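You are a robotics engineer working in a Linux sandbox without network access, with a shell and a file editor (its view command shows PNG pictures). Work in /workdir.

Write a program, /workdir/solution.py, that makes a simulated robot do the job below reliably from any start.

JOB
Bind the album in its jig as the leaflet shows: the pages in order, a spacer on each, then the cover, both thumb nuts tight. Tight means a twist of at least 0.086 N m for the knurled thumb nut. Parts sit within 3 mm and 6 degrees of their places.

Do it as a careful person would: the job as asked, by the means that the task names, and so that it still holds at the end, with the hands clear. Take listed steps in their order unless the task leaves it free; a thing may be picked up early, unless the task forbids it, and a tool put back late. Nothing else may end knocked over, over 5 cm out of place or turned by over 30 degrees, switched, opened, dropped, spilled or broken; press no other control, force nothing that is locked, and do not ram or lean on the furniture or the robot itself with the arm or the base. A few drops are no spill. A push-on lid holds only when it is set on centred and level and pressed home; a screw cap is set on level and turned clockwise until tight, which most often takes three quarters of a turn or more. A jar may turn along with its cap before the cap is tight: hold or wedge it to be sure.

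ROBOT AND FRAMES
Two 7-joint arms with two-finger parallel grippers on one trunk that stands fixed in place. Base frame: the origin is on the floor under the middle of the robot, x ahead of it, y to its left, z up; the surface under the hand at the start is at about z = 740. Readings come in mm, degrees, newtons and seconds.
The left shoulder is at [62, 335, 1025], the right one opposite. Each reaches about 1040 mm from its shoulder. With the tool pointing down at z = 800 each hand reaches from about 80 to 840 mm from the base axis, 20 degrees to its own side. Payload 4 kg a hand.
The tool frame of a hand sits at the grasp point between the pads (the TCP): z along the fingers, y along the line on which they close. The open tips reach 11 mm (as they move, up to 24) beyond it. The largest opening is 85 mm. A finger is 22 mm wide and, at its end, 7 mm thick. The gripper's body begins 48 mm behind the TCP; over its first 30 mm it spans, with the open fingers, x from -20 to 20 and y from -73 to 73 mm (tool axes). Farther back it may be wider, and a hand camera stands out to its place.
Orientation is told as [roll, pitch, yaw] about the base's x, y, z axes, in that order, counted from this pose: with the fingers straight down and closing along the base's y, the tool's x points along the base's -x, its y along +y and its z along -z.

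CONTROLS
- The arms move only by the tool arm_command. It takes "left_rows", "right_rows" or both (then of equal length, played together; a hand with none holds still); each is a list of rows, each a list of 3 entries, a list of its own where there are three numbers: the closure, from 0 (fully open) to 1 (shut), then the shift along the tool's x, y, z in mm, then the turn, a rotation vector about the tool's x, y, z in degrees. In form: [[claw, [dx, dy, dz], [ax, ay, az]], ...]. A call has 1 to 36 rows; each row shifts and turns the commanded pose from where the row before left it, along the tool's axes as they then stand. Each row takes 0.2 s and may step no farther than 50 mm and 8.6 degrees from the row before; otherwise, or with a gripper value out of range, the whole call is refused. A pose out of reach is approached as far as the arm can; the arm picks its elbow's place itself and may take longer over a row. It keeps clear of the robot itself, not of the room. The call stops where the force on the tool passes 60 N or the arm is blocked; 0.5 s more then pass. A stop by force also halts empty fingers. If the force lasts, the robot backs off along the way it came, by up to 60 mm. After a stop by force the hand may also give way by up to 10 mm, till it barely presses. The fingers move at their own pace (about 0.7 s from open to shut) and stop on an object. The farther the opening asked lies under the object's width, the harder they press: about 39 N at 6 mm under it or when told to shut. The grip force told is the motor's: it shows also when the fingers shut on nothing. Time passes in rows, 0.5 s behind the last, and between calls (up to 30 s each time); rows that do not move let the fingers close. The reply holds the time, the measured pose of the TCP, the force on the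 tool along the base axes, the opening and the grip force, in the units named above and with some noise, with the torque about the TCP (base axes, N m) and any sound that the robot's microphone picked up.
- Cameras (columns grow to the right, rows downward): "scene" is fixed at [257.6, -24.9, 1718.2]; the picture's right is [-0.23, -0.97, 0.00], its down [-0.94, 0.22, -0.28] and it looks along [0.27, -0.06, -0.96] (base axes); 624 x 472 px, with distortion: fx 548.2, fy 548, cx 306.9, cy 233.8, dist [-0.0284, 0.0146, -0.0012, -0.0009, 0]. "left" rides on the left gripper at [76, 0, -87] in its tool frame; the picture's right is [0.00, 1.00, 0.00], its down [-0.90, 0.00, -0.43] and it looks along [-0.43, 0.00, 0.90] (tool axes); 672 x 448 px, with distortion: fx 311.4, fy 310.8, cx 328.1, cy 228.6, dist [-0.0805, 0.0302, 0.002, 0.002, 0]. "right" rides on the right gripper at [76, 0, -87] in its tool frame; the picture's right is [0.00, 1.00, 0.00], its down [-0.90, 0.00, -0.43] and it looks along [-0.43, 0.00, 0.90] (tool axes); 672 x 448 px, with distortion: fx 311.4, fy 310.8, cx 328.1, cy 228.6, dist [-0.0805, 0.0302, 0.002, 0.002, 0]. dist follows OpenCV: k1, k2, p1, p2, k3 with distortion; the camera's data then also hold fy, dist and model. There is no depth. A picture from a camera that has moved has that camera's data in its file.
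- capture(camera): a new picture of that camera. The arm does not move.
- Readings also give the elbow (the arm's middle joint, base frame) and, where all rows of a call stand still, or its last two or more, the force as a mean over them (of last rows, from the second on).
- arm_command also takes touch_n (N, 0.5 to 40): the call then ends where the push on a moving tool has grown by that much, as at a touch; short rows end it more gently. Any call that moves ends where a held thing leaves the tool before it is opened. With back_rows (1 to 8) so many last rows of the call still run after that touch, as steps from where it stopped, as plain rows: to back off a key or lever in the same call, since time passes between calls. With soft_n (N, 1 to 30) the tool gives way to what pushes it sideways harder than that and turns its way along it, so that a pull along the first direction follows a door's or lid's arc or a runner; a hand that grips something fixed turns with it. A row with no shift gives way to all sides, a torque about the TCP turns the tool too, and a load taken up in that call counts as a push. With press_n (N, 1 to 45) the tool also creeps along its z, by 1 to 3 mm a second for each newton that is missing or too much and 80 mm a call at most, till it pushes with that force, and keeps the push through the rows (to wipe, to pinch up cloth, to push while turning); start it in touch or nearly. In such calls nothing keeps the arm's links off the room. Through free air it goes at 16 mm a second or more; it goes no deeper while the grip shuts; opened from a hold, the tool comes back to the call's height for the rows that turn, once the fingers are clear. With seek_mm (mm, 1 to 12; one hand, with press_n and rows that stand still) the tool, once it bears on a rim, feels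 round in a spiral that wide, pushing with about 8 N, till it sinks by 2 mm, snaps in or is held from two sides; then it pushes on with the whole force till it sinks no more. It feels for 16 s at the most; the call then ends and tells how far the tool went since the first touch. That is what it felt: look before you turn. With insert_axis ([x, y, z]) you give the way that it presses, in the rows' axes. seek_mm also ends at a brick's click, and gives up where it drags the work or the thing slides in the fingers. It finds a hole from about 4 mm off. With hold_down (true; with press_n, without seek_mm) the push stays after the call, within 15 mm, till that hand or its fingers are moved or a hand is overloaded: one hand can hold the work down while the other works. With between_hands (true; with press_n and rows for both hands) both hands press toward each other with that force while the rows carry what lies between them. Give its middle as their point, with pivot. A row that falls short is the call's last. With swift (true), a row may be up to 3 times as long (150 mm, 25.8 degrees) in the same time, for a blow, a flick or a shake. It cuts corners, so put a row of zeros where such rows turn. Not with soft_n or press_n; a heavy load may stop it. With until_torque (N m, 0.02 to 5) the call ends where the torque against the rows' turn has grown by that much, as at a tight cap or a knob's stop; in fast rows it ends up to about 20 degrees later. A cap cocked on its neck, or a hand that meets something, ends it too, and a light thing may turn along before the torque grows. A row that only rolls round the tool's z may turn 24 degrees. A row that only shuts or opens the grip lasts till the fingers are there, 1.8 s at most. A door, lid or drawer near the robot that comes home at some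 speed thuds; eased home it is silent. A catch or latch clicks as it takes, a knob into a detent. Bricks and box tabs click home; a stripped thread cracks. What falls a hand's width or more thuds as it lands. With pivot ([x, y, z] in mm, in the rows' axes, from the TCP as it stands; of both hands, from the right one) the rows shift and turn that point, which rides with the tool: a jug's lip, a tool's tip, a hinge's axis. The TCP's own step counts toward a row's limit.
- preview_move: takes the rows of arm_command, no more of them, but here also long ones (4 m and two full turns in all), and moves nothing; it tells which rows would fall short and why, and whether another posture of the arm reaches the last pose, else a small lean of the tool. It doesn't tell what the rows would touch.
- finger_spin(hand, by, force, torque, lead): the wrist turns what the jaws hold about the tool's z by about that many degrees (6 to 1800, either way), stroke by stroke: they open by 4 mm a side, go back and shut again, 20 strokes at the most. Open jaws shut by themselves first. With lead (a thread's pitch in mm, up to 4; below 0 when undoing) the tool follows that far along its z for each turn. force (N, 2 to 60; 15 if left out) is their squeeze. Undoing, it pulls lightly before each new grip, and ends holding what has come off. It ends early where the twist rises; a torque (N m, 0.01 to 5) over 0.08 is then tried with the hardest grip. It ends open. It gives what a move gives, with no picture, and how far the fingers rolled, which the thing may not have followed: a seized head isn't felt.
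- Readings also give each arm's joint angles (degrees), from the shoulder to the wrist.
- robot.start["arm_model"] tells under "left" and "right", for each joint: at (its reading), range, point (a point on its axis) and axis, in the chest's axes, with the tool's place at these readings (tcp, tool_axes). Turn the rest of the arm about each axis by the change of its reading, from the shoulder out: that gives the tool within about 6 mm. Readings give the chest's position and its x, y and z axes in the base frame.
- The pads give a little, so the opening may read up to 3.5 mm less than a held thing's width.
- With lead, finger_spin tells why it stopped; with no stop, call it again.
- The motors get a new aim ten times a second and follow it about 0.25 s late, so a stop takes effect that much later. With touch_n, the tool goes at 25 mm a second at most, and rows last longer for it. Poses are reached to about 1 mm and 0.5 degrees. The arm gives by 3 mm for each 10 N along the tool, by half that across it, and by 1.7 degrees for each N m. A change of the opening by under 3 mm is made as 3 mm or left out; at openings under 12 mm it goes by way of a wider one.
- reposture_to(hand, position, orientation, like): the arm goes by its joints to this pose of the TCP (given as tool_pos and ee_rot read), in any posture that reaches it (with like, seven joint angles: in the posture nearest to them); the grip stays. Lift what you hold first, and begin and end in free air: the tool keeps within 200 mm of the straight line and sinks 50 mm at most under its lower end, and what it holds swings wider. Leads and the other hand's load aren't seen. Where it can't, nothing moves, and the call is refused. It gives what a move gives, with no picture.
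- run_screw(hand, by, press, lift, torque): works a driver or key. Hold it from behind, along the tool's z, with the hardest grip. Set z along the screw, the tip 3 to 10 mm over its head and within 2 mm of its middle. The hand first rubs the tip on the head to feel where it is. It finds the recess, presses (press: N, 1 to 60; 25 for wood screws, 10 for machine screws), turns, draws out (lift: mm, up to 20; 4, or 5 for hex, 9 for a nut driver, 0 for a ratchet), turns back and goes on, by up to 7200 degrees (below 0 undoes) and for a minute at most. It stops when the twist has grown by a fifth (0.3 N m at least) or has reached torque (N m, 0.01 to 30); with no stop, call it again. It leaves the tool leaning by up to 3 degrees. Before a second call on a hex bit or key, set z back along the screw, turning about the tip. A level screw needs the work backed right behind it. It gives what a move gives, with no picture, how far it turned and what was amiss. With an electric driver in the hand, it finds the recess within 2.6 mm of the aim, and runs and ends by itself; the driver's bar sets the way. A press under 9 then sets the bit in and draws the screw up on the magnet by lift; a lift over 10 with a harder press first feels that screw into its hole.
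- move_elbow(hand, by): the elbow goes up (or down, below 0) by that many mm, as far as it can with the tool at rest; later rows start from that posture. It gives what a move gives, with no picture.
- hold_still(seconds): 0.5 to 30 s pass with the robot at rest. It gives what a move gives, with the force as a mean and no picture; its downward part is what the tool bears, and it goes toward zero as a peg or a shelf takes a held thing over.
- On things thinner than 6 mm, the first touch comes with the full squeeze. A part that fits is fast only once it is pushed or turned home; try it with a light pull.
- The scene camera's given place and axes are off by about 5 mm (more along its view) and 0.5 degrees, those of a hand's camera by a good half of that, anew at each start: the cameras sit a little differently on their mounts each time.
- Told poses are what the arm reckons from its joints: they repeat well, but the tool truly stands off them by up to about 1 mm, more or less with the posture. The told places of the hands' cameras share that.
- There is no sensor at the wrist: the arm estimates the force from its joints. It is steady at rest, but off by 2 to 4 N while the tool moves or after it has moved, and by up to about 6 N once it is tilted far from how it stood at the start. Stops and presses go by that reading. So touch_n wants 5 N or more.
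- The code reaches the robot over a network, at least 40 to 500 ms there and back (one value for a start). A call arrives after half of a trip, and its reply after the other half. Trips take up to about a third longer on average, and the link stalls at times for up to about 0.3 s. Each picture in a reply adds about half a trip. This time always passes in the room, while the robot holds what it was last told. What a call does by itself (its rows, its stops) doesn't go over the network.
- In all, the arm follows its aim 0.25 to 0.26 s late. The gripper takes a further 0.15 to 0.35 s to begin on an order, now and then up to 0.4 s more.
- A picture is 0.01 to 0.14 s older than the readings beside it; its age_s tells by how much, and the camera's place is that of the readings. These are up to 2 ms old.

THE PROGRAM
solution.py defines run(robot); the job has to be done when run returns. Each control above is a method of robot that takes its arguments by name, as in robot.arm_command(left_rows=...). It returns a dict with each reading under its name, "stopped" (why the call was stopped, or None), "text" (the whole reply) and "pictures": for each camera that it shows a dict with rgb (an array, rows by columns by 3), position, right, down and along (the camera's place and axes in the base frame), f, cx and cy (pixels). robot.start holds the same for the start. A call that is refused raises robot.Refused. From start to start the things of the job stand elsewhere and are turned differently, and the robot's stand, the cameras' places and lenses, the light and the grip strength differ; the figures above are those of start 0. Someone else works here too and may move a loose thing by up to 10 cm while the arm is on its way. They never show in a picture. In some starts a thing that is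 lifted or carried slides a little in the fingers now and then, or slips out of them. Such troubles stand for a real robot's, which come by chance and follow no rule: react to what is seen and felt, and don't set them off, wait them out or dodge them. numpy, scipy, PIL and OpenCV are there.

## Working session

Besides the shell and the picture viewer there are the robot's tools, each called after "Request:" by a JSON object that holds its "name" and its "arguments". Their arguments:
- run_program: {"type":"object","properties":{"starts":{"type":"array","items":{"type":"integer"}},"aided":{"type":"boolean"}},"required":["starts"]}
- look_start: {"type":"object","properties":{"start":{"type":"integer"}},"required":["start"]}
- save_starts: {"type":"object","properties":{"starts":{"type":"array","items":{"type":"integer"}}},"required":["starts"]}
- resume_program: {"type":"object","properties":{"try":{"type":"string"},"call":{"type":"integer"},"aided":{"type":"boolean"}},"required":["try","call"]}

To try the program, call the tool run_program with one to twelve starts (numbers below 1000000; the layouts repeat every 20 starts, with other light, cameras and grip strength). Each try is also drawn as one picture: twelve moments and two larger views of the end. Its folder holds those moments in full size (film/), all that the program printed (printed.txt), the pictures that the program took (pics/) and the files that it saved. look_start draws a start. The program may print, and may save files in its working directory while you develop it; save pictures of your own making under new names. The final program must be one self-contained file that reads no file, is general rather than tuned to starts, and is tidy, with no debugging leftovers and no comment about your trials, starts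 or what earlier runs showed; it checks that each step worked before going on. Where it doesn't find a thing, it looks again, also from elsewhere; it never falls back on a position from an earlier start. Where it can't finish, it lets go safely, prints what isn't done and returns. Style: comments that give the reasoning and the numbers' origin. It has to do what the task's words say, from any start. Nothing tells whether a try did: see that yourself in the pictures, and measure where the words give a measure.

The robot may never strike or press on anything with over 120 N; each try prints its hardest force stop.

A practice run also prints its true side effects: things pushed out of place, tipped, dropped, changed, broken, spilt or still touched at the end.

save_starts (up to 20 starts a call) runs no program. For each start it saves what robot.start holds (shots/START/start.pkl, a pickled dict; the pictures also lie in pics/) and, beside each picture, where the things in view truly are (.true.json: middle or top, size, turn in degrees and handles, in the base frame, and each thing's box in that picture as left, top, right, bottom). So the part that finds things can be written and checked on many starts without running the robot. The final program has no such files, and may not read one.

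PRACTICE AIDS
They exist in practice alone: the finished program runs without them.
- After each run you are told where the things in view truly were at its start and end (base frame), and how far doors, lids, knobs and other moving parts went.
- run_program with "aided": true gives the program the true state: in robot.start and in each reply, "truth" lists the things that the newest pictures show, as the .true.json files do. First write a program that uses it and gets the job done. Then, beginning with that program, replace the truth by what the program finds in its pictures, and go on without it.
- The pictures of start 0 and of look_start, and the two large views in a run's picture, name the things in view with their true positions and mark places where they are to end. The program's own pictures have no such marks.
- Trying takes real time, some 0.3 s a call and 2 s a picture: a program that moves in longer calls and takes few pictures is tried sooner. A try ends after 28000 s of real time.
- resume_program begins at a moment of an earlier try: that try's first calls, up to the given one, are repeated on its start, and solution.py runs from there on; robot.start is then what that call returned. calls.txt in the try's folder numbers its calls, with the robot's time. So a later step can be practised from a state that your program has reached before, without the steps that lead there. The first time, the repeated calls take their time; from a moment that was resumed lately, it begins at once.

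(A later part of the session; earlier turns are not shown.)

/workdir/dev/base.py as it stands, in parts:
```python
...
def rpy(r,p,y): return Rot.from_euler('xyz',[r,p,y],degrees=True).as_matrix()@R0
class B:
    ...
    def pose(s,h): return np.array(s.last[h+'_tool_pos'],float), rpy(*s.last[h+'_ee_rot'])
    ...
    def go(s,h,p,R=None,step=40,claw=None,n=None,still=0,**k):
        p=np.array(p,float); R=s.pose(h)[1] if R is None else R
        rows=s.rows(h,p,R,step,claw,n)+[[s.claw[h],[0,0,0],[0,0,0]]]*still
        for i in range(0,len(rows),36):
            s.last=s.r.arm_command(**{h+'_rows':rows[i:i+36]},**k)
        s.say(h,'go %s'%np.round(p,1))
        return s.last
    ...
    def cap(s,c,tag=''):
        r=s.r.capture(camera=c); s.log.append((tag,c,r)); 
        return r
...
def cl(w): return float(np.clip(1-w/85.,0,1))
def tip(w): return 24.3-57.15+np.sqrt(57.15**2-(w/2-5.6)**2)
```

Request:
{"name": "resume_program", "arguments": {"try": "006_start20", "call": 113, "aided": true}}

```text
start 20: the program ran to its end; ended at 361 s after 114 calls; force stops 0; side effects: album nut is still touched; picture: runs/009_start20/film.png
truly, at the start (base frame, mm): pink album page middle [520.0, -302.0, 760.0], turned -88.0 degrees; spacer strip middle [520.0, 117.0, 759.0], turned -90.0 degrees; green album page middle [520.0, 191.0, 760.0], turned -92.0 degrees; spacer strip middle [520.0, 270.0, 759.0], turned -90.0 degrees; yellow album page middle [520.0, 44.0, 760.0], turned -89.0 degrees; spacer strip middle [520.0, -378.0, 759.0], turned -90.0 degrees; front cover middle [520.0, -205.0, 759.0], turned -91.0 degrees; knurled thumb nut middle [380.0, 63.0, 754.0], turned 29.0 degrees; knurled thumb nut middle [434.0, -274.0, 754.0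], turned 7.0 degrees; back cover middle [520.0, -80.0, 771.0], turned -90.0 degrees; album project board middle [480.0, -80.0, 750.0], turned -90.0 degrees
truly, at the end (base frame, mm): pink album page middle [519.0, -84.0, 762.0], turned -90.0 degrees; green album page middle [520.0, -84.0, 767.0], turned -90.0 degrees; yellow album page middle [520.0, -84.0, 772.0], turned -90.0 degrees; front cover middle [518.0, -79.0, 776.0], turned -90.0 degrees; knurled thumb nut middle [380.0, 63.0, 754.0], turned 29.0 degrees; knurled thumb nut middle [483.0, -61.0, 784.0], turned -36.0 degrees; back cover middle [519.0, -80.0, 771.0], turned -90.0 degrees; album project board middle [480.0, -80.0, 750.0], turned -90.0 degrees; album leaflet middle [822.0, -41.0, 873.0], turned -82.0 degrees
7.0, 786.0])]
roll 10 [483.1, -60.6, 803.0] [0.0, 0.0, -160.3] [-0.5, 2.4, -0.2] 0.19 17.8 19.7  []    [('knur', [484.0, -60.0, 784.0], -36.0, 0, [778.0, 790.0]), ('back', [520.0, -80.0, 771.0], -91.0, 0, [757.0, 786.0])]
roll 10 [483.2, -60.5, 802.9] [-0.1, -0.1, -170.0] [-1.4, 2.8, -0.3] 0.45 18.5 19.8  []    [('knur', [484.0, -60.0, 784.0], -36.0, 0, [778.0, 790.0]), ('back', [520.0, -80.0, 771.0], -91.0, 0, [757.0, 786.0])]
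roll 10 [483.3, -60.4, 802.9] [-0.2, -0.1, 179.7] [-0.6, -0.5, -1.5] 0.1 17.8 19.4  []    [('knur', [484.0, -60.0, 784.0], -36.0, 0, [778.0, 790.0]), ('back', [520.0, -80.0, 771.0], -91.0, 0, [757.0, 786.0])]
roll 10 [482.7, -60.9, 802.7] [0.1, 0.1, 169.7] [-0.7, 0.7, -1.0] 0.08 17.1 17.1  []    [('knur', [484.0, -61.0, 784.0], -35.0, 0, [778.0, 790.0]), ('back', [520.0, -80.0, 771.0], -90.0, 0, [757.0, 786.0])]
roll 10 [482.6, -60.0, 802.8] [-0.1, 0.0, 160.0] [-1.0, 4.1, -1.5] 0.2 17.5 18.2  []    [('knur', [484.0, -61.0, 784.0], -36.0, 0, [778.0, 790.0]), ('back', [520.0, -80.0, 771.0], -91.0, 0, [757.0, 786.0])]
roll 10 [483.4, -60.5, 802.8] [0.1, -0.1, 149.8] [1.6, 3.3, -0.2] -0.01 18.5 20.6  []    [('knur', [484.0, -61.0, 784.0], -36.0, 0, [778.0, 790.0]), ('back', [520.0, -80.0, 772.0], -90.0, 1, [757.0, 786.0])]
roll 10 [483.3, -60.6, 802.9] [0.1, -0.2, 139.9] [1.2, 2.1, -0.2] 0.01 18.5 19.8  []    [('knur', [484.0, -61.0, 784.0], -36.0, 0, [778.0, 790.0]), ('back', [520.0, -80.0, 772.0], -90.0, 0, [757.0, 786.0])]
roll 10 [483.2, -60.6, 803.1] [-0.1, -0.2, 129.5] [0.3, 1.7, -1.1] 0.08 17.5 19.1  []    [('knur', [484.0, -61.0, 784.0], -36.0, 0, [778.0, 790.0]), ('back', [520.0, -80.0, 772.0], -90.0, 0, [757.0, 786.0])]
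roll 10 [483.6, -60.2, 803.1] [0.1, -0.2, 120.1] [2.0, 3.1, -0.8] 0.21 17.1 17.1  []    [('knur', [484.0, -61.0, 784.0], -36.0, 0, [778.0, 790.0]), ('back', [520.0, -80.0, 772.0], -91.0, 1, [757.0, 786.0])]
roll 10 [483.4, -60.5, 803.3] [0.0, 0.0, 109.9] [2.1, 3.4, 0.4] 0.25 17.8 19.1  []    [('knur', [484.0, -61.0, 785.0], -37.0, 1, [778.0, 791.0]), ('back', [520.0, -80.0, 772.0], -90.0, 1, [757.0, 787.0])]
roll 10 [483.6, -60.4, 802.8] [0.2, 0.1, 99.7] [2.0, 1.3, 0.5] 0.15 18.5 20.0  []    [('knur', [484.0, -61.0, 784.0], -37.0, 0, [778.0, 790.0]), ('back', [520.0, -80.0, 772.0], -90.0, 1, [757.0, 786.0])]
roll 10 [483.3, -60.5, 802.5] [0.0, 0.1, 89.9] [1.6, -1.1, -0.4] 0.04 17.8 19.3  []    [('knur', [483.0, -61.0, 784.0], -36.0, 0, [778.0, 790.0]), ('back', [519.0, -80.0, 771.0], -90.0, 0, [757.0, 786.0])]
```

```bash
cd /workdir; cat runs/009_start20/printed.txt | sed "s/'//g; s/\.0\b//g; s/  */ /g" | cut -c1-230
```

```text
roll 80 [483.8, -60.6, 808.9] [0.1, 0, 100.3] [-0.4, 1.7, -0.1] 0.08 17.8 28.6 []roll 240 [483.3, -60.3, 808.4] [0, -0.1, 89.8] [0.8, 1.1, -0.9] 0.22 18.5 20.4 [] [(knur, [483, -60, 788], 49, 1, [782, 794]), (back, [519, -79, 772]
roll 240 [483.3, -60.4, 808.1] [0.1, 0.2, 89.7] [1.2, 0.5, -0.7] 0.12 17.5 19.2 [] [(knur, [483, -61, 788], 163, 1, [782, 794]), (back, [519, -79, 772], -90, 1, [757, 787])]
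roll 240 [483, -60.6, 806.6] [-0.2, -0.1, 89.5] [0.2, 1.2, -0.1] 0.22 17.1 19.1 [] [(knur, [483, -60, 787], -69, 1, [781, 793]), (back, [519, -79, 772], -90, 1, [757, 787])]
roll 240 [484.3, -60.8, 806.4] [-0.1, -0.3, 89.6] [0.2, 1.2, -0.5] 0.05 17.8 20.1 [] [(knur, [484, -61, 787], 56, 1, [781, 793]), (back, [520, -80, 772], -90, 1, [757, 787])]
roll 240 [483.7, -61, 806.1] [-0.1, -0.4, 90.1] [0.2, 0.9, 0.1] 0.01 18.5 20.8 [] [(knur, [484, -62, 787], 177, 1, [780, 793]), (back, [520, -81, 772], -90, 1, [757, 787])]
roll 240 [483.6, -61.1, 805.5] [0.1, 0, 89.8] [1, 1.2, -0.7] 0.08 17.1 19.3 [] [(knur, [484, -61, 786], -66, 0, [780, 792]), (back, [520, -80, 772], -90, 0, [757, 786])]
roll 240 [483.4, -60.6, 805] [0, -0.1, 89.9] [1.3, 1, -1] 0.14 17.1 17.6 [] [(knur, [483, -60, 785], 67, 0, [779, 791]), (back, [519, -79, 772], -90, 0, [757, 787])]
roll 240 [483.2, -61.1, 804.3] [-0.1, -0.1, 89.6] [-0.2, 1.1, -1.7] 0.12 17.1 17.4 [] [(knur, [484, -61, 784], -159, 0, [778, 790]), (back, [520, -80, 772], -90, 0, [757, 786])]
roll 240 [484.1, -60.5, 804.6] [-0.1, 0.4, 90.2] [0.5, 0.9, -0.3] 0.21 17.1 17.8 [] [(knur, [484, -61, 784], -20, 0, [778, 790]), (back, [520, -80, 772], -91, 0, [757, 786])]
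roll 240 [483.8, -61, 804.6] [0, 0.1, 89.5] [-0.7, 1.1, -1] 0 17.8 20.5 [] [(knur, [484, -60, 784], -33, 0, [778, 790]), (back, [520, -79, 771], -90, 0, [757, 786])]
roll 10 [483.3, -61, 803.3] [-0.2, 0.1, -40.4] [-0.9, 2.2, 0.4] 0.12 17.8 19.8 [] [(knur, [484, -61, 784], -33, 0, [778, 790]), (back, [519, -80, 771], -90, 0, [757, 786])]
roll 10 [483.5, -61.2, 803.2] [-0.3, 0.1, -50.3] [0.3, 2.2, -0.5] -0.03 17.5 17.6 [] [(knur, [483, -61, 784], -33, 0, [778, 790]), (back, [519, -80, 771], -90, 0, [757, 786])]
roll 10 [483.2, -59.9, 803.6] [0, 0.2, -59.9] [2.6, 3.5, -0.4] 0.28 17.1 17.7 [] [(knur, [484, -61, 784], -34, 0, [778, 790]), (back, [520, -80, 772], -91, 0, [757, 786])]
roll 10 [483.5, -60.5, 803.4] [0.1, 0.2, -69.9] [2.8, 3.3, -0.2] 0.14 17.8 19.7 [] [(knur, [484, -61, 784], -34, 0, [778, 790]), (back, [519, -80, 771], -90, 0, [757, 786])]
roll 10 [483.5, -61, 803.3] [0, 0.1, -80.3] [0.5, 0.1, -0.7] 0.21 18.5 21.1 [] [(knur, [483, -61, 784], -34, 0, [778, 790]), (back, [519, -80, 771], -90, 0, [757, 786])]
roll 10 [483.4, -61, 803.3] [-0.2, 0.1, -90.4] [0.7, 1.8, -0.9] -0.06 17.8 19.1 [] [(knur, [483, -61, 784], -34, 0, [778, 790]), (back, [519, -80, 771], -90, 0, [757, 786])]
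roll 10 [483.5, -60.4, 803.3] [-0.2, 0.1, -100.3] [1, 1, -1.7] 0.08 17.1 16.6 [] [(knur, [483, -61, 784], -34, 0, [778, 790]), (back, [519, -80, 771], -90, 0, [757, 786])]
roll 10 [483.4, -61, 803.3] [0.1, 0, -109.9] [1, 0.3, -0.8] 0.24 17.5 18.7 [] [(knur, [484, -61, 784], -34, 0, [778, 790]), (back, [520, -80, 771], -90, 0, [757, 786])]
roll 10 [483.5, -60.8, 803.3] [0, -0.2, -120.1] [0.8, 1.2, 0.4] 0.27 18.5 20.5 [] [(knur, [484, -60, 784], -35, 0, [778, 790]), (back, [520, -80, 771], -91, 0, [757, 786])]
roll 10 [483.4, -60.9, 803.1] [-0.2, -0.3, -130.1] [-0.6, 0.1, -0.4] -0.02 18.5 20.4 [] [(knur, [484, -60, 784], -35, 0, [778, 790]), (back, [520, -80, 771], -91, 0, [757, 786])]
roll 10 [483.6, -60.6, 803.1] [-0.3, -0.3, -140.1] [-0.7, 1.9, -0.1] 0.03 17.5 18.2 [] [(knur, [484, -60, 784], -35, 0, [778, 790]), (back, [520, -80, 771], -90, 0, [757, 786])]
roll 10 [483.2, -60.6, 803.1] [0.2, -0.4, -150] [-0.2, 1.8, -0.9] 0.16 17.1 17.2 [] [(knur, [484, -60, 784], -35, 0, [778, 790]), (back, [520, -80, 771], -91, 0, [757, 786])]
roll 10 [483.1, -60.6, 803] [0, 0, -160.3] [-0.5, 2.4, -0.2] 0.19 17.8 19.7 [] [(knur, [484, -60, 784], -36, 0, [778, 790]), (back, [520, -80, 771], -91, 0, [757, 786])]
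roll 10 [483.2, -60.5, 802.9] [-0.1, -0.1, -170] [-1.4, 2.8, -0.3] 0.45 18.5 19.8 [] [(knur, [484, -60, 784], -36, 0, [778, 790]), (back, [520, -80, 771], -91, 0, [757, 786])]
roll 10 [483.3, -60.4, 802.9] [-0.2, -0.1, 179.7] [-0.6, -0.5, -1.5] 0.1 17.8 19.4 [] [(knur, [484, -60, 784], -36, 0, [778, 790]), (back, [520, -80, 771], -91, 0, [757, 786])]
roll 10 [482.7, -60.9, 802.7] [0.1, 0.1, 169.7] [-0.7, 0.7, -1] 0.08 17.1 17.1 [] [(knur, [484, -61, 784], -35, 0, [778, 790]), (back, [520, -80, 771], -90, 0, [757, 786])]
roll 10 [482.6, -60, 802.8] [-0.1, 0, 160] [-1, 4.1, -1.5] 0.2 17.5 18.2 [] [(knur, [484, -61, 784], -36, 0, [778, 790]), (back, [520, -80, 771], -91, 0, [757, 786])]
roll 10 [483.4, -60.5, 802.8] [0.1, -0.1, 149.8] [1.6, 3.3, -0.2] -0.01 18.5 20.6 [] [(knur, [484, -61, 784], -36, 0, [778, 790]), (back, [520, -80, 772], -90, 1, [757, 786])]
roll 10 [483.3, -60.6, 802.9] [0.1, -0.2, 139.9] [1.2, 2.1, -0.2] 0.01 18.5 19.8 [] [(knur, [484, -61, 784], -36, 0, [778, 790]), (back, [520, -80, 772], -90, 0, [757, 786])]
roll 10 [483.2, -60.6, 803.1] [-0.1, -0.2, 129.5] [0.3, 1.7, -1.1] 0.08 17.5 19.1 [] [(knur, [484, -61, 784], -36, 0, [778, 790]), (back, [520, -80, 772], -90, 0, [757, 786])]
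roll 10 [483.6, -60.2, 803.1] [0.1, -0.2, 120.1] [2, 3.1, -0.8] 0.21 17.1 17.1 [] [(knur, [484, -61, 784], -36, 0, [778, 790]), (back, [520, -80, 772], -91, 1, [757, 786])]
roll 10 [483.4, -60.5, 803.3] [0, 0, 109.9] [2.1, 3.4, 0.4] 0.25 17.8 19.1 [] [(knur, [484, -61, 785], -37, 1, [778, 791]), (back, [520, -80, 772], -90, 1, [757, 787])]
roll 10 [483.6, -60.4, 802.8] [0.2, 0.1, 99.7] [2, 1.3, 0.5] 0.15 18.5 20 [] [(knur, [484, -61, 784], -37, 0, [778, 790]), (back, [520, -80, 772], -90, 1, [757, 786])]
roll 10 [483.3, -60.5, 802.5] [0, 0.1, 89.9] [1.6, -1.1, -0.4] 0.04 17.8 19.3 [] [(knur, [483, -61, 784], -36, 0, [778, 790]), (back, [519, -80, 771], -90, 0, [757, 786])]
```

```bash
cd /workdir; sed -n '112,120p;160,172p' runs/009_start20/calls.txt | tr '\n' ';'; cat > dev/e6.py <<'E'
def run(robot):
    b=B(robot); h='right'
    def nut(r): print('   ',[(t['name'][:4],t['centre'],t['yaw'],t['tilt']) for t in r['truth'] if ('nut' in t['name'] or 'back' in t['name']) and t['centre'][0]>400])
    b.say=lambda *a:None
    nut(b.cap(h))
    b.go(h,b.pose(h)[0],claw=cl(28),still=3)
    for T in (.05,.07,.086,.1,.12,.15,.2,.25,.3,.4,.5,.7):
        b.go(h,[484,-61,803.5],rpy(0,0,215),claw=cl(28))
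        r=b.last=robot.finger_spin(hand=h,by=360,force=20,torque=T,lead=0.8)
        print(T,r['t'],r[h+'_tool_pos'],r[h+'_ee_rot'],[l[:60] for l in r['text'].split('\n') if not l.startswith(('left','right','chest','t:'))],end='')
        nut(b.cap(h))
E
cat dev/base.py dev/e6.py > solution.py
```

```text
112 192.9 s arm_command;113 193.9 s arm_command;114 197.2 s arm_command;115 199.1 s arm_command;116 200.4 s arm_command;117 204.5 s arm_command;118 205.4 s arm_command;119 206.8 s arm_command;120 210.5 s arm_command;160 287.8 s arm_command;161 288.9 s arm_command;162 292.7 s arm_command;163 292.9 s capture;164 294.4 s arm_command;165 298.4 s arm_command;166 299.3 s arm_command;167 300.7 s arm_command;168 304.4 s arm_command;169 304.7 s capture;170 306.1 s arm_command;171 310.1 s arm_command;172 311.0 s arm_command;
```

Request:
{"name": "resume_program", "arguments": {"try": "009_start20", "call": 163, "aided": true}}

```text
start 20: the program ran to its end; ended at 539 s after 38 calls; force stops 0; side effects: none; picture: runs/010_start20/film.png
truly, at the start (base frame, mm): pink album page middle [520.0, -302.0, 760.0], turned -88.0 degrees; spacer strip middle [520.0, 117.0, 759.0], turned -90.0 degrees; green album page middle [520.0, 191.0, 760.0], turned -92.0 degrees; spacer strip middle [520.0, 270.0, 759.0], turned -90.0 degrees; yellow album page middle [520.0, 44.0, 760.0], turned -89.0 degrees; spacer strip middle [520.0, -378.0, 759.0], turned -90.0 degrees; front cover middle [520.0, -205.0, 759.0], turned -91.0 degrees; knurled thumb nut middle [380.0, 63.0, 754.0], turned 29.0 degrees; knurled thumb nut middle [434.0, -274.0, 754.0], turned 7.0 degrees; back cover middle [520.0, -80.0, 771.0], turned -90.0 degrees; album project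 board middle [480.0, -80.0, 750.0], turned -90.0 degrees
truly, at the end (base frame, mm): pink album page middle [519.0, -85.0, 762.0], turned -91.0 degrees; green album page middle [521.0, -85.0, 767.0], turned -91.0 degrees; yellow album page middle [520.0, -85.0, 772.0], turned -91.0 degrees; front cover middle [519.0, -80.0, 776.0], turned -91.0 degrees; knurled thumb nut middle [380.0, 63.0, 754.0], turned 29.0 degrees; knurled thumb nut middle [484.0, -60.0, 784.0], turned -62.0 degrees; back cover middle [520.0, -80.0, 771.0], turned -91.0 degrees; album project board middle [480.0, -80.0, 750.0], turned -90.0 degrees; album leaflet middle [822.0, -41.0, 873.0], turned -82.0 degrees
lled: 2.0', 'strokes: 2', 'stopped: the twist at the wrist rose to the torque asked for']    [('knur', [484.0, -61.0, 784.0], 0.0, 0), ('back', [520.0, -80.0, 771.0], -89.0, 0)]
0.086 347.7 [484.5, -60.9, 804.2] [-0.3, -0.1, -161.9] ['fingers rolled: 12.0', 'strokes: 2', 'stopped: the twist at the wrist rose to the torque asked for']    [('knur', [484.0, -61.0, 784.0], -5.0, 0), ('back', [520.0, -80.0, 771.0], -90.0, 0)]
0.1 362.0 [484.1, -61.1, 803.7] [-0.1, -0.2, -164.6] ['fingers rolled: 18.0', 'strokes: 2', 'stopped: the twist at the wrist rose to the torque asked for']    [('knur', [484.0, -61.0, 784.0], -7.0, 0), ('back', [520.0, -80.0, 771.0], -90.0, 0)]
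0.12 376.4 [484.8, -60.7, 802.9] [-0.2, 0.1, -170.5] ['fingers rolled: 22.0', 'strokes: 2', 'stopped: the twist at the wrist rose to the torque asked for']    [('knur', [484.0, -61.0, 784.0], -13.0, 0), ('back', [520.0, -80.0, 771.0], -90.0, 0)]
0.15 390.3 [484.2, -60.6, 804.2] [-0.2, 0.1, -155.2] ['fingers rolled: 2.0', 'strokes: 2', 'stopped: the twist at the wrist rose to the torque asked for']    [('knur', [484.0, -61.0, 784.0], -28.0, 0), ('back', [520.0, -79.0, 771.0], -90.0, 0)]
0.2 403.3 [484.2, -60.8, 804.2] [-0.1, 0.0, -154.0] ['fingers rolled: 2.0', 'strokes: 2', 'stopped: the twist at the wrist rose to the torque asked for']    [('knur', [484.0, -61.0, 784.0], -41.0, 0), ('back', [520.0, -80.0, 771.0], -90.0, 0)]
0.25 416.9 [483.9, -60.3, 803.5] [0.0, 0.0, -160.2] ['fingers rolled: 11.0', 'strokes: 2', 'stopped: the twist at the wrist rose to the torque asked for']    [('knur', [484.0, -61.0, 784.0], -47.0, 0), ('back', [520.0, -80.0, 771.0], -90.0, 0)]
0.3 430.9 [484.2, -60.4, 803.6] [-0.2, 0.0, -167.6] ['fingers rolled: 12.0', 'strokes: 2', 'stopped: the twist at the wrist rose to the torque asked for']    [('knur', [485.0, -60.0, 784.0], -52.0, 0), ('back', [520.0, -80.0, 771.0], -91.0, 0)]
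0.4 468.0 [484.8, -59.5, 804.3] [0.2, -0.3, 36.3] ['fingers rolled: 360.0', 'strokes: 5']    [('knur', [484.0, -60.0, 784.0], -58.0, 0), ('back', [520.0, -80.0, 771.0], -91.0, 0)]
0.5 508.2 [483.9, -60.5, 803.7] [-0.1, 0.1, 124.2] ['fingers rolled: 231.0', 'strokes: 4', 'stopped: it turns too hard, or the strokes slip, at about 0.']    [('knur', [484.0, -61.0, 784.0], -60.0, 0), ('back', [520.0, -79.0, 771.0], -90.0, 0)]
0.7 538.6 [483.5, -60.7, 804.1] [-0.2, 0.0, 35.7] ['fingers rolled: 360.0', 'strokes: 3']    [('knur', [484.0, -60.0, 784.0], -62.0, 0), ('back', [520.0, -80.0, 771.0], -91.0, 0)]
```

```bash
cd /workdir; cat runs/010_start20/printed.txt | sed "s/'//g; s/\.0\b//g; s/  */ /g" | cut -c1-290
```

```text
 [(knur, [484, -61, 785], -159, 0), (back, [520, -80, 772], -90, 0)]
0.05 317.9 [483.6, -61.7, 803.2] [0.2, 0.1, 86.5] [fingers rolled: 188, strokes: 3, stopped: the twist at the wrist rose to the torque asked for] [(knur, [484, -61, 784], 16, 0), (back, [520, -80, 771], -90, 0)]
0.07 334.4 [483.6, -61.2, 803.1] [-0.1, -0.1, -159.1] [fingers rolled: 2, strokes: 2, stopped: the twist at the wrist rose to the torque asked for] [(knur, [484, -61, 784], 0, 0), (back, [520, -80, 771], -89, 0)]
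0.086 347.7 [484.5, -60.9, 804.2] [-0.3, -0.1, -161.9] [fingers rolled: 12, strokes: 2, stopped: the twist at the wrist rose to the torque asked for] [(knur, [484, -61, 784], -5, 0), (back, [520, -80, 771], -90, 0)]
0.1 362 [484.1, -61.1, 803.7] [-0.1, -0.2, -164.6] [fingers rolled: 18, strokes: 2, stopped: the twist at the wrist rose to the torque asked for] [(knur, [484, -61, 784], -7, 0), (back, [520, -80, 771], -90, 0)]
0.12 376.4 [484.8, -60.7, 802.9] [-0.2, 0.1, -170.5] [fingers rolled: 22, strokes: 2, stopped: the twist at the wrist rose to the torque asked for] [(knur, [484, -61, 784], -13, 0), (back, [520, -80, 771], -90, 0)]
0.15 390.3 [484.2, -60.6, 804.2] [-0.2, 0.1, -155.2] [fingers rolled: 2, strokes: 2, stopped: the twist at the wrist rose to the torque asked for] [(knur, [484, -61, 784], -28, 0), (back, [520, -79, 771], -90, 0)]
0.2 403.3 [484.2, -60.8, 804.2] [-0.1, 0, -154] [fingers rolled: 2, strokes: 2, stopped: the twist at the wrist rose to the torque asked for] [(knur, [484, -61, 784], -41, 0), (back, [520, -80, 771], -90, 0)]
0.25 416.9 [483.9, -60.3, 803.5] [0, 0, -160.2] [fingers rolled: 11, strokes: 2, stopped: the twist at the wrist rose to the torque asked for] [(knur, [484, -61, 784], -47, 0), (back, [520, -80, 771], -90, 0)]
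0.3 430.9 [484.2, -60.4, 803.6] [-0.2, 0, -167.6] [fingers rolled: 12, strokes: 2, stopped: the twist at the wrist rose to the torque asked for] [(knur, [485, -60, 784], -52, 0), (back, [520, -80, 771], -91, 0)]
0.4 468 [484.8, -59.5, 804.3] [0.2, -0.3, 36.3] [fingers rolled: 360, strokes: 5] [(knur, [484, -60, 784], -58, 0), (back, [520, -80, 771], -91, 0)]
0.5 508.2 [483.9, -60.5, 803.7] [-0.1, 0.1, 124.2] [fingers rolled: 231, strokes: 4, stopped: it turns too hard, or the strokes slip, at about 0.] [(knur, [484, -61, 784], -60, 0), (back, [520, -79, 771], -90, 0)]
0.7 538.6 [483.5, -60.7, 804.1] [-0.2, 0, 35.7] [fingers rolled: 360, strokes: 3] [(knur, [484, -60, 784], -62, 0), (back, [520, -80, 771], -91, 0)]
```

```bash
cd /workdir; cat > dev/e7.py <<'E'
def run(robot):
    b=B(robot); b.say=lambda *a:None
    b.go('left',[400,400,1050]); b.go('right',[400,-330,1050])
    h='right'
    b.last=robot.reposture_to(hand=h,position=[400,-330,1050],orientation=[0,0,180],like=[0,20,0,90,0,70,0])
    b.go(h,[500,-300,1050])
    T=b.cap(h)['truth']
    for cyc in range(12):
        name,w,off=[('pink',54,4),('spacer',16,0)][cyc%2]
        c=[t for t in T if t['name'].startswith(name)]
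        if not c: continue
        t=min(c,key=lambda t:t['centre'][1]); yaw=(t['yaw']+180)%180-90; a=np.radians(yaw)
        p=np.array(t['centre'][:2])+off*np.array([-np.sin(a),np.cos(a)]); zb=t['foot_top_z'][0]
        if t['tilt'] not in(0,180): print('tilted',t); continue
        z=max(zb-5,748.5)+tip(w); R=rpy(0,0,180+yaw)
        b.go(h,[*p,830],R,claw=cl(w+16)); b.go(h,[*p,z],R,step=15); b.go(h,[*p,z],R,claw=cl(w-8),still=2)
        g=b.last[h+'_grip_force']
        out=[]
        for q in([0,0,30],[-130,0,30],[-130,120,30],[0,0,30]):
            r=b.go(h,np.r_[p,z]+q,R,step=30)
            if r['stopped']: out.append(r['stopped'][:14]+r['stopped'][28:52]+str(r[h+'_width']))
            if r[h+'_grip_force']<5: break
        T=b.cap(h)['truth']; P=b.pose(h)[0]
        t2=min([t for t in T if t['name'].startswith(name)],key=lambda t:np.linalg.norm(t['centre']-P))
        print(name,zb,g,r[h+'_grip_force'],out,'moved',np.round(np.array(t2['centre'])-P-(np.array(t['centre'])-np.r_[p,z]),1),t2['tilt'],t2['yaw']-t['yaw'],t2['centre'][2])
        if r[h+'_grip_force']>5: b.go(h,[*p,z+.5],R,step=10); b.go(h,b.pose(h)[0],claw=cl(w+12),still=2)
        b.go(h,b.pose(h)[0]+[0,0,50]); b.go(h,[500,-300,1000],rpy(0,0,180)); T=b.cap(h)['truth']
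E
cat dev/base.py dev/e7.py > solution.py
```

```text
(no output)
```

Request:
{"name": "run_program", "arguments": {"starts": [0,1,2,3,4,5,6,7], "aided": true}}

```text
start 0: the program ran to its end; ended at 206 s after 148 calls; force stops 0; side effects: none; picture: runs/011_start0/film.png
truly, at the start (base frame, mm): pink album page middle [520.0, -302.0, 760.0], turned -88.0 degrees; spacer strip middle [520.0, 117.0, 759.0], turned -90.0 degrees; green album page middle [520.0, 191.0, 760.0], turned -92.0 degrees; spacer strip middle [520.0, 270.0, 759.0], turned -90.0 degrees; yellow album page middle [520.0, 44.0, 760.0], turned -89.0 degrees; spacer strip middle [520.0, -378.0, 759.0], turned -90.0 degrees; front cover middle [520.0, -205.0, 759.0], turned -91.0 degrees; knurled thumb nut middle [380.0, 63.0, 754.0], turned 29.0 degrees; knurled thumb nut middle [434.0, -274.0, 754.0], turned 7.0 degrees; back cover middle [520.0, -80.0, 771.0], turned -90.0 degrees; album project board middle [480.0, -80.0, 750.0], turned -90.0 degrees
truly, at the end (base frame, mm): pink album page middle [391.0, -186.0, 750.0], turned -87.0 degrees; spacer strip middle [520.0, 117.0, 759.0], turned -90.0 degrees; green album page middle [520.0, 191.0, 760.0], turned -92.0 degrees; spacer strip middle [520.0, 270.0, 759.0], turned -90.0 degrees; yellow album page middle [520.0, 44.0, 760.0], turned -89.0 degrees; spacer strip middle [521.0, -374.0, 759.0], turned -90.0 degrees; front cover middle [520.0, -205.0, 759.0], turned -91.0 degrees; knurled thumb nut middle [380.0, 63.0, 754.0], turned 29.0 degrees; knurled thumb nut middle [434.0, -274.0, 754.0], turned 7.0 degrees; back cover middle [520.0, -80.0, 771.0], turned -90.0 degrees; album project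 board middle [480.0, -80.0, 750.0], turned -90.0 degrees; album leaflet middle [822.0, -41.0, 873.0], turned -82.0 degrees
pink 758.0 38.4 38.3 [] moved [ 0.8 -0.   0. ] 0 0.0 791.0
spacer 758.0 29.3 29.1 [] moved [ 1.5 -0.8  1. ] 1 0.0 790.0
pink 758.0 37.7 38.2 [] moved [ 0.6 -0.1  1.1] 0 0.0 791.0
spacer 758.0 30.2 29.3 [] moved [-0.9 -0.2 -0.2] 0 0.0 788.0
pink 758.0 38.1 39.1 [] moved [ 0.3 -0.2 -1.9] 0 0.0 788.0
spacer 758.0 27.3 27.5 [] moved [-0.6 -0.3 -0.1] 1 0.0 789.0
pink 758.0 38.2 0.0 ['stopped in row): the held thing left t45.7'] moved [  0.3  -6.8 -39.8] 0 1.0 750.0
spacer 758.0 26.8 26.7 [] moved [0.6 0.1 0.3] 0 0.0 789.0
pink 748.0 0.5 0.1 [] moved [ -0.1   1.1 -27.8] 0 0.0 750.0
spacer 758.0 25.8 25.3 [] moved [1.1 0.1 0.4] 1 0.0 788.0
pink 748.0 1.1 0.1 [] moved [  1.    0.4 -27.1] 0 0.0 750.0
spacer 758.0 38.7 38.5 [] moved [1.1 0.4 0.8] 0 0.0 790.0

start 1: the program ran to its end; ended at 252 s after 161 calls; force stops 0; side effects: none; picture: runs/011_start1/film.png
truly, at the start (base frame, mm): pink album page middle [470.0, -302.0, 760.0], turned -88.0 degrees; spacer strip middle [470.0, 117.0, 759.0], turned -90.0 degrees; green album page middle [470.0, 191.0, 760.0], turned -92.0 degrees; spacer strip middle [470.0, 270.0, 759.0], turned -90.0 degrees; yellow album page middle [470.0, 44.0, 760.0], turned -89.0 degrees; spacer strip middle [470.0, -378.0, 759.0], turned -90.0 degrees; front cover middle [470.0, -205.0, 759.0], turned -91.0 degrees; knurled thumb nut middle [351.0, -121.0, 754.0], turned 127.0 degrees; knurled thumb nut middle [384.0, -345.0, 754.0], turned -26.0 degrees; back cover middle [470.0, -80.0, 771.0], turned -90.0 degrees; album project board middle [430.0, -80.0, 750.0], turned -90.0 degrees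; album leaflet middle [732.0, -90.0, 873.0], turned -94.0 degrees
truly, at the end (base frame, mm): pink album page middle [466.0, -300.0, 760.0], turned -88.0 degrees; spacer strip middle [470.0, 117.0, 759.0], turned -90.0 degrees; green album page middle [470.0, 191.0, 760.0], turned -92.0 degrees; spacer strip middle [470.0, 270.0, 759.0], turned -90.0 degrees; yellow album page middle [470.0, 44.0, 760.0], turned -89.0 degrees; spacer strip middle [471.0, -376.0, 759.0], turned -90.0 degrees; front cover middle [470.0, -205.0, 759.0], turned -91.0 degrees; knurled thumb nut middle [351.0, -121.0, 754.0], turned 127.0 degrees; knurled thumb nut middle [384.0, -345.0, 754.0], turned -26.0 degrees; back cover middle [470.0, -80.0, 771.0], turned -90.0 degrees; album project board middle [430.0, -80.0, 750.0], turned -90.0 degrees; album leaflet middle [732.0, -90.0, 873.0], turned -94.0 degrees
pink 758.0 20.4 19.8 [] moved [-0.3  0.4  1. ] 0 0.0 791.0
spacer 758.0 19.9 20.3 [] moved [-0.5  0.5  0.2] 1 0.0 789.0
pink 758.0 20.1 19.9 [] moved [-0.2  0.2  1. ] 0 0.0 791.0
spacer 758.0 19.9 20.0 [] moved [0.1 0.5 1.5] 0 0.0 789.0
pink 758.0 20.4 20.0 [] moved [-0.3  0.4  1. ] 0 0.0 791.0
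spacer 758.0 20.4 19.9 [] moved [-0.1  0.2  0.6] 0 0.0 789.0
pink 758.0 20.2 19.7 [] moved [-1.5  0.4  0.2] 0 0.0 791.0
spacer 758.0 20.1 19.8 [] moved [ 0.2 -0.1  0.4] 0 0.0 789.0
pink 758.0 20.0 20.6 [] moved [0.2 0.4 0.6] 0 0.0 791.0
spacer 758.0 20.3 19.8 [] moved [0.9 0.4 1.5] 1 -1.0 790.0
pink 758.0 19.7 20.0 [] moved [ 0.1 -0.   0.4] 0 0.0 791.0
spacer 758.0 20.6 19.6 [] moved [0.4 0.4 0.7] 0 0.0 790.0

start 2: the program ran to its end; ended at 199 s after 131 calls; force stops 0; side effects: none; picture: runs/011_start2/film.png
truly, at the start (base frame, mm): pink album page middle [620.0, -352.0, 760.0], turned -88.0 degrees; spacer strip middle [620.0, 67.0, 759.0], turned -90.0 degrees; green album page middle [620.0, 141.0, 760.0], turned -92.0 degrees; spacer strip middle [620.0, 220.0, 759.0], turned -90.0 degrees; yellow album page middle [620.0, -6.0, 760.0], turned -89.0 degrees; spacer strip middle [620.0, -428.0, 759.0], turned -90.0 degrees; front cover middle [620.0, -255.0, 759.0], turned -91.0 degrees; knurled thumb nut middle [461.0, -55.0, 754.0], turned -172.0 degrees; knurled thumb nut middle [688.0, -479.0, 754.0], turned 35.0 degrees; album project board middle [580.0, -130.0, 750.0], turned -90.0 degrees; back cover middle [620.0, -130.0, 771.0], turned -90.0 degrees
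truly, at the end (base frame, mm): pink album page middle [538.0, -357.0, 756.0], turned -86.0 degrees; spacer strip middle [620.0, 67.0, 759.0], turned -90.0 degrees; green album page middle [620.0, 141.0, 760.0], turned -92.0 degrees; spacer strip middle [620.0, 220.0, 759.0], turned -90.0 degrees; yellow album page middle [620.0, -6.0, 760.0], turned -89.0 degrees; spacer strip middle [619.0, -427.0, 759.0], turned -90.0 degrees; front cover middle [620.0, -255.0, 759.0], turned -91.0 degrees; knurled thumb nut middle [461.0, -55.0, 754.0], turned -172.0 degrees; knurled thumb nut middle [688.0, -479.0, 754.0], turned 35.0 degrees; album project board middle [580.0, -130.0, 750.0], turned -90.0 degrees; back cover middle [620.0, -130.0, 771.0], turned -90.0 degrees
pink 758.0 24.7 35.8 [] moved [ 0.1 -0.5  1.4] 0 0.0 790.0
spacer 758.0 27.7 27.3 [] moved [-0.4  0.7 -0.9] 0 0.0 788.0
pink 758.0 36.4 36.1 [] moved [-0.   0.2  0.8] 1 0.0 791.0
spacer 758.0 27.5 27.2 [] moved [-0.5 -0.4  0. ] 0 0.0 788.0
pink 758.0 29.3 29.2 [] moved [ 0.1 -0.3  0.3] 0 0.0 789.0
spacer 758.0 26.8 26.9 [] moved [ 0.  -0.1  0.8] 0 0.0 789.0
pink 758.0 25.8 0.0 ['stopped in row): the held thing left t42.9'] moved [ 34.4  -2.6 -34.2] 5 2.0 756.0
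spacer 758.0 25.2 25.5 [] moved [-0.5  0.  -0.1] 1 0.0 790.0
tilted {'name': 'pink album page', 'centre': [538.0, -357.0, 756.0], 'size': [62.0, 116.0, 5.0], 'yaw': -86.0, 'tilt': 5, 'foot_top_z': [748.0, 763.0]}
spacer 758.0 26.5 26.2 [] moved [0.3 0.3 0.6] 0 0.0 789.0
tilted {'name': 'pink album page', 'centre': [538.0, -357.0, 756.0], 'size': [62.0, 116.0, 5.0], 'yaw': -86.0, 'tilt': 5, 'foot_top_z': [748.0, 763.0]}
spacer 758.0 26.5 26.9 [] moved [-1.3  0.6 -0.8] 0 0.0 788.0

start 3: the program ran to its end; ended at 251 s after 161 calls; force stops 0; side effects: none; picture: runs/011_start3/film.png
truly, at the start (base frame, mm): pink album page middle [520.0, -352.0, 760.0], turned -88.0 degrees; spacer strip middle [520.0, 67.0, 759.0], turned -90.0 degrees; green album page middle [520.0, 141.0, 760.0], turned -92.0 degrees; spacer strip middle [520.0, 220.0, 759.0], turned -90.0 degrees; yellow album page middle [520.0, -6.0, 760.0], turned -89.0 degrees; spacer strip middle [520.0, -428.0, 759.0], turned -90.0 degrees; front cover middle [520.0, -255.0, 759.0], turned -91.0 degrees; knurled thumb nut middle [435.0, -356.0, 754.0], turned -171.0 degrees; knurled thumb nut middle [400.0, -427.0, 754.0], turned 98.0 degrees; back cover middle [520.0, -130.0, 771.0], turned -90.0 degrees; album project board middle [480.0, -130.0, 750.0], turned -90.0 degrees; album leaflet middle [834.0, -123.0, 873.0], turned -77.0 degrees
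truly, at the end (base frame, mm): pink album page middle [519.0, -351.0, 760.0], turned -88.0 degrees; spacer strip middle [520.0, 67.0, 759.0], turned -90.0 degrees; green album page middle [520.0, 141.0, 760.0], turned -92.0 degrees; spacer strip middle [520.0, 220.0, 759.0], turned -90.0 degrees; yellow album page middle [520.0, -6.0, 760.0], turned -89.0 degrees; spacer strip middle [521.0, -428.0, 759.0], turned -89.0 degrees; front cover middle [520.0, -255.0, 759.0], turned -91.0 degrees; knurled thumb nut middle [435.0, -356.0, 754.0], turned -171.0 degrees; knurled thumb nut middle [400.0, -427.0, 754.0], turned 98.0 degrees; back cover middle [520.0, -130.0, 771.0], turned -90.0 degrees; album project board middle [480.0, -130.0, 750.0], turned -90.0 degrees; album leaflet middle [834.0, -123.0, 873.0], turned -77.0 degrees
pink 758.0 22.3 22.5 [] moved [-0.3 -0.7  0.1] 0 0.0 790.0
spacer 758.0 16.2 16.6 [] moved [ 1.1 -0.1  1.4] 0 0.0 789.0
pink 758.0 22.6 22.1 [] moved [-0.   0.4  0.4] 1 0.0 791.0
spacer 758.0 16.5 16.8 [] moved [ 0.  -0.5  0.4] 0 0.0 789.0
pink 758.0 19.8 22.7 [] moved [ 1.1 -0.   0.7] 0 0.0 790.0
spacer 758.0 17.1 16.4 [] moved [-0.7  0.1  0.4] 1 0.0 790.0
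pink 758.0 21.6 22.2 [] moved [ 0.4 -0.2  0.5] 1 0.0 790.0
spacer 758.0 16.1 16.7 [] moved [1.  0.6 1.4] 1 0.0 790.0
pink 758.0 22.9 22.5 [] moved [-0.6  0.2 -0.3] 0 0.0 791.0
spacer 758.0 16.4 16.8 [] moved [ 0.6 -0.4  0.8] 0 0.0 790.0
pink 758.0 22.6 22.4 [] moved [-0.   0.1  0.5] 1 0.0 790.0
spacer 758.0 17.0 16.9 [] moved [0.1 0.4 1.4] 0 0.0 790.0

start 4: the program ran to its end; ended at 268 s after 161 calls; force stops 0; side effects: none; picture: runs/011_start4/film.png
truly, at the start (base frame, mm): pink album page middle [520.0, -352.0, 760.0], turned -88.0 degrees; spacer strip middle [520.0, 67.0, 759.0], turned -90.0 degrees; green album page middle [520.0, 141.0, 760.0], turned -92.0 degrees; spacer strip middle [520.0, 220.0, 759.0], turned -90.0 degrees; yellow album page middle [520.0, -6.0, 760.0], turned -89.0 degrees; spacer strip middle [520.0, -428.0, 759.0], turned -90.0 degrees; front cover middle [520.0, -255.0, 759.0], turned -91.0 degrees; knurled thumb nut middle [358.0, -245.0, 754.0], turned -23.0 degrees; knurled thumb nut middle [335.0, -360.0, 754.0], turned -172.0 degrees; back cover middle [520.0, -130.0, 771.0], turned -90.0 degrees; album project board middle [480.0, -130.0, 750.0], turned -90.0 degrees
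truly, at the end (base frame, mm): pink album page middle [518.0, -352.0, 760.0], turned -88.0 degrees; spacer strip middle [520.0, 67.0, 759.0], turned -90.0 degrees; green album page middle [520.0, 141.0, 760.0], turned -92.0 degrees; spacer strip middle [520.0, 220.0, 759.0], turned -90.0 degrees; yellow album page middle [520.0, -6.0, 760.0], turned -89.0 degrees; spacer strip middle [517.0, -428.0, 759.0], turned -89.0 degrees; front cover middle [520.0, -255.0, 759.0], turned -91.0 degrees; knurled thumb nut middle [358.0, -245.0, 754.0], turned -23.0 degrees; knurled thumb nut middle [335.0, -360.0, 754.0], turned -172.0 degrees; back cover middle [520.0, -130.0, 771.0], turned -90.0 degrees; album project board middle [480.0, -130.0, 750.0], turned -90.0 degrees; album leaflet middle [823.0, -242.0, 873.0], turned -87.0 degrees
pink 758.0 35.2 35.0 [] moved [ 0.9 -0.5  1.1] 0 0.0 791.0
spacer 758.0 26.6 27.0 [] moved [ 0.  -0.7  0.9] 0 0.0 790.0
pink 758.0 22.9 35.0 [] moved [-0.4 -0.2  0.7] 0 0.0 791.0
spacer 758.0 27.0 26.2 [] moved [0.1 0.1 1.2] 0 0.0 789.0
pink 758.0 35.8 35.3 [] moved [-0.5 -0.7  0.8] 0 0.0 791.0
spacer 758.0 26.2 26.5 [] moved [0.3 0.3 0.8] 1 0.0 791.0
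pink 758.0 35.4 35.4 [] moved [-0.5 -0.6  0.7] 1 0.0 791.0
spacer 758.0 26.8 26.9 [] moved [-0.6  0.  -0.6] 0 0.0 789.0
pink 758.0 34.9 35.3 [] moved [ 0.4 -0.1 -0.1] 0 0.0 790.0
spacer 758.0 27.0 26.9 [] moved [-0.4  0.1  1.1] 1 0.0 790.0
pink 758.0 23.2 34.6 [] moved [ 1.  -0.1  0.7] 0 0.0 791.0
spacer 758.0 26.7 26.8 [] moved [ 0.5 -0.2 -0.3] 1 0.0 789.0

start 5: the program ran to its end; ended at 235 s after 161 calls; force stops 0; side effects: none; picture: runs/011_start5/film.png
truly, at the start (base frame, mm): pink album page middle [670.0, -402.0, 760.0], turned -88.0 degrees; spacer strip middle [670.0, 17.0, 759.0], turned -90.0 degrees; green album page middle [670.0, 91.0, 760.0], turned -92.0 degrees; spacer strip middle [670.0, 170.0, 759.0], turned -90.0 degrees; yellow album page middle [670.0, -56.0, 760.0], turned -89.0 degrees; spacer strip middle [670.0, -478.0, 759.0], turned -90.0 degrees; front cover middle [670.0, -305.0, 759.0], turned -91.0 degrees; knurled thumb nut middle [530.0, -264.0, 754.0], turned 6.0 degrees; knurled thumb nut middle [552.0, -69.0, 754.0], turned 53.0 degrees; album project board middle [630.0, -180.0, 750.0], turned -90.0 degrees; back cover middle [670.0, -180.0, 771.0], turned -90.0 degrees
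truly, at the end (base frame, mm): pink album page middle [672.0, -400.0, 760.0], turned -88.0 degrees; spacer strip middle [670.0, 17.0, 759.0], turned -90.0 degrees; green album page middle [670.0, 91.0, 760.0], turned -92.0 degrees; spacer strip middle [670.0, 170.0, 759.0], turned -90.0 degrees; yellow album page middle [670.0, -56.0, 760.0], turned -89.0 degrees; spacer strip middle [673.0, -479.0, 759.0], turned -89.0 degrees; front cover middle [670.0, -305.0, 759.0], turned -91.0 degrees; knurled thumb nut middle [530.0, -264.0, 754.0], turned 6.0 degrees; knurled thumb nut middle [552.0, -69.0, 754.0], turned 53.0 degrees; album project board middle [630.0, -180.0, 750.0], turned -90.0 degrees; back cover middle [670.0, -180.0, 771.0], turned -90.0 degrees
pink 758.0 19.1 18.9 [] moved [-0.2  0.3 -0.1] 1 0.0 790.0
spacer 758.0 16.5 16.7 [] moved [ 1.3 -0.7  0.8] 0 0.0 790.0
pink 758.0 18.1 19.2 [] moved [1.2 0.3 2.1] 1 0.0 791.0
spacer 758.0 16.7 16.2 [] moved [ 0.7 -0.5  0.3] 0 0.0 788.0
pink 758.0 18.3 18.6 [] moved [-0.6 -0.3  0.6] 0 0.0 790.0
spacer 758.0 16.6 17.1 [] moved [ 0.3 -0.2  0. ] 0 0.0 788.0
pink 758.0 18.9 18.8 [] moved [ 0.2  0.1 -0.4] 1 0.0 789.0
spacer 758.0 16.4 16.4 [] moved [-1.5  0.3 -0.7] 0 0.0 790.0
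pink 758.0 18.0 18.6 [] moved [-1.1 -0.4 -0.5] 0 0.0 790.0
spacer 758.0 16.3 16.3 [] moved [0.2 0.6 0.4] 1 0.0 789.0
pink 758.0 19.0 19.5 [] moved [ 0.4 -0.3  1. ] 1 0.0 792.0
spacer 758.0 16.3 16.5 [] moved [-0.8  0.7  0.3] 0 0.0 789.0

start 6: the program ran to its end; ended at 248 s after 161 calls; force stops 0; side effects: none; picture: runs/011_start6/film.png
truly, at the start (base frame, mm): pink album page middle [670.0, -302.0, 760.0], turned -88.0 degrees; spacer strip middle [670.0, 117.0, 759.0], turned -90.0 degrees; green album page middle [670.0, 191.0, 760.0], turned -92.0 degrees; spacer strip middle [670.0, 270.0, 759.0], turned -90.0 degrees; yellow album page middle [670.0, 44.0, 760.0], turned -89.0 degrees; spacer strip middle [670.0, -378.0, 759.0], turned -90.0 degrees; front cover middle [670.0, -205.0, 759.0], turned -91.0 degrees; knurled thumb nut middle [583.0, 78.0, 754.0], turned -156.0 degrees; knurled thumb nut middle [501.0, -237.0, 754.0], turned -41.0 degrees; album project board middle [630.0, -80.0, 750.0], turned -90.0 degrees; back cover middle [670.0, -80.0, 771.0], turned -90.0 degrees
truly, at the end (base frame, mm): pink album page middle [670.0, -299.0, 760.0], turned -89.0 degrees; spacer strip middle [670.0, 117.0, 759.0], turned -90.0 degrees; green album page middle [670.0, 191.0, 760.0], turned -92.0 degrees; spacer strip middle [670.0, 270.0, 759.0], turned -90.0 degrees; yellow album page middle [670.0, 44.0, 760.0], turned -89.0 degrees; spacer strip middle [667.0, -380.0, 759.0], turned -92.0 degrees; front cover middle [670.0, -205.0, 759.0], turned -91.0 degrees; knurled thumb nut middle [583.0, 78.0, 754.0], turned -156.0 degrees; knurled thumb nut middle [501.0, -237.0, 754.0], turned -41.0 degrees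; album project board middle [630.0, -80.0, 750.0], turned -90.0 degrees; back cover middle [670.0, -80.0, 771.0], turned -90.0 degrees
pink 758.0 25.8 24.6 [] moved [-0.3 -0.7  2.1] 1 0.0 793.0
spacer 758.0 21.8 22.3 [] moved [-0.7 -0.6 -0.3] 0 0.0 788.0
pink 758.0 25.1 25.2 [] moved [ 1.1 -0.4  1.2] 0 0.0 791.0
spacer 758.0 22.5 22.6 [] moved [ 0.2  0.  -0.3] 1 0.0 788.0
pink 758.0 25.0 25.2 [] moved [-0.8 -1.1 -0.6] 0 0.0 789.0
spacer 758.0 22.1 22.5 [] moved [-1.3 -0.5  0.5] 1 0.0 789.0
pink 758.0 25.3 25.2 [] moved [ 0.2 -0.9  1.1] 0 0.0 790.0
spacer 758.0 22.6 22.2 [] moved [ 0.4 -0.7  1.8] 0 0.0 789.0
pink 758.0 25.4 24.8 [] moved [ 0.3 -0.6  0.3] 0 0.0 790.0
spacer 758.0 23.0 22.4 [] moved [-0.9 -0.6  0.6] 1 0.0 790.0
pink 758.0 25.1 25.3 [] moved [-0.1  0.1  1.2] 0 0.0 791.0
spacer 758.0 22.3 22.6 [] moved [-0.4 -0.7  1.4] 1 0.0 791.0

start 7: the program ran to its end; ended at 225 s after 161 calls; force stops 0; side effects: none; picture: runs/011_start7/film.png
truly, at the start (base frame, mm): pink album page middle [520.0, -352.0, 760.0], turned -88.0 degrees; spacer strip middle [520.0, 67.0, 759.0], turned -90.0 degrees; green album page middle [520.0, 141.0, 760.0], turned -92.0 degrees; spacer strip middle [520.0, 220.0, 759.0], turned -90.0 degrees; yellow album page middle [520.0, -6.0, 760.0], turned -89.0 degrees; spacer strip middle [520.0, -428.0, 759.0], turned -90.0 degrees; front cover middle [520.0, -255.0, 759.0], turned -91.0 degrees; knurled thumb nut middle [396.0, -187.0, 754.0], turned 61.0 degrees; knurled thumb nut middle [330.0, -267.0, 754.0], turned -122.0 degrees; back cover middle [520.0, -130.0, 771.0], turned -90.0 degrees; album project board middle [480.0, -130.0, 750.0], turned -90.0 degrees; album leaflet middle [818.0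, -237.0, 873.0], turned -90.0 degrees
truly, at the end (base frame, mm): pink album page middle [520.0, -356.0, 760.0], turned -88.0 degrees; spacer strip middle [520.0, 67.0, 759.0], turned -90.0 degrees; green album page middle [520.0, 141.0, 760.0], turned -92.0 degrees; spacer strip middle [520.0, 220.0, 759.0], turned -90.0 degrees; yellow album page middle [520.0, -6.0, 760.0], turned -89.0 degrees; spacer strip middle [519.0, -432.0, 759.0], turned -91.0 degrees; front cover middle [520.0, -255.0, 759.0], turned -91.0 degrees; knurled thumb nut middle [396.0, -187.0, 754.0], turned 61.0 degrees; knurled thumb nut middle [330.0, -267.0, 754.0], turned -122.0 degrees; back cover middle [520.0, -130.0, 771.0], turned -90.0 degrees; album project board middle [480.0, -130.0, 750.0], turned -90.0 degrees; album leaflet middle [818.0, -237.0, 873.0], turned -90.0 degrees
pink 758.0 22.5 22.4 [] moved [ 0.4 -0.4  0.1] 0 0.0 790.0
spacer 758.0 16.3 17.1 [] moved [ 0.5 -0.9  0.8] 1 0.0 790.0
pink 758.0 22.2 22.6 [] moved [-0.7 -1.3  0.7] 0 0.0 790.0
spacer 758.0 17.0 16.4 [] moved [-0.7 -1.4  0.2] 1 0.0 789.0
pink 758.0 22.3 22.1 [] moved [ 0.9 -0.3  0.9] 0 0.0 790.0
spacer 758.0 16.8 16.9 [] moved [-0.8 -0.3  0.8] 0 -1.0 790.0
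pink 758.0 22.3 22.3 [] moved [ 0.1 -1.2 -0.2] 0 0.0 790.0
spacer 758.0 16.2 16.9 [] moved [-0.9 -1.3  1.4] 1 0.0 790.0
pink 758.0 22.2 22.1 [] moved [ 0.4 -0.7  0.4] 0 0.0 790.0
spacer 758.0 16.1 16.2 [] moved [ 0.6 -0.4  0.6] 1 0.0 789.0
pink 758.0 22.4 22.1 [] moved [ 0.3 -0.3  1.3] 0 0.0 791.0
spacer 758.0 17.4 16.4 [] moved [-0.2 -0.5  0.5] 0 0.0 790.0
```

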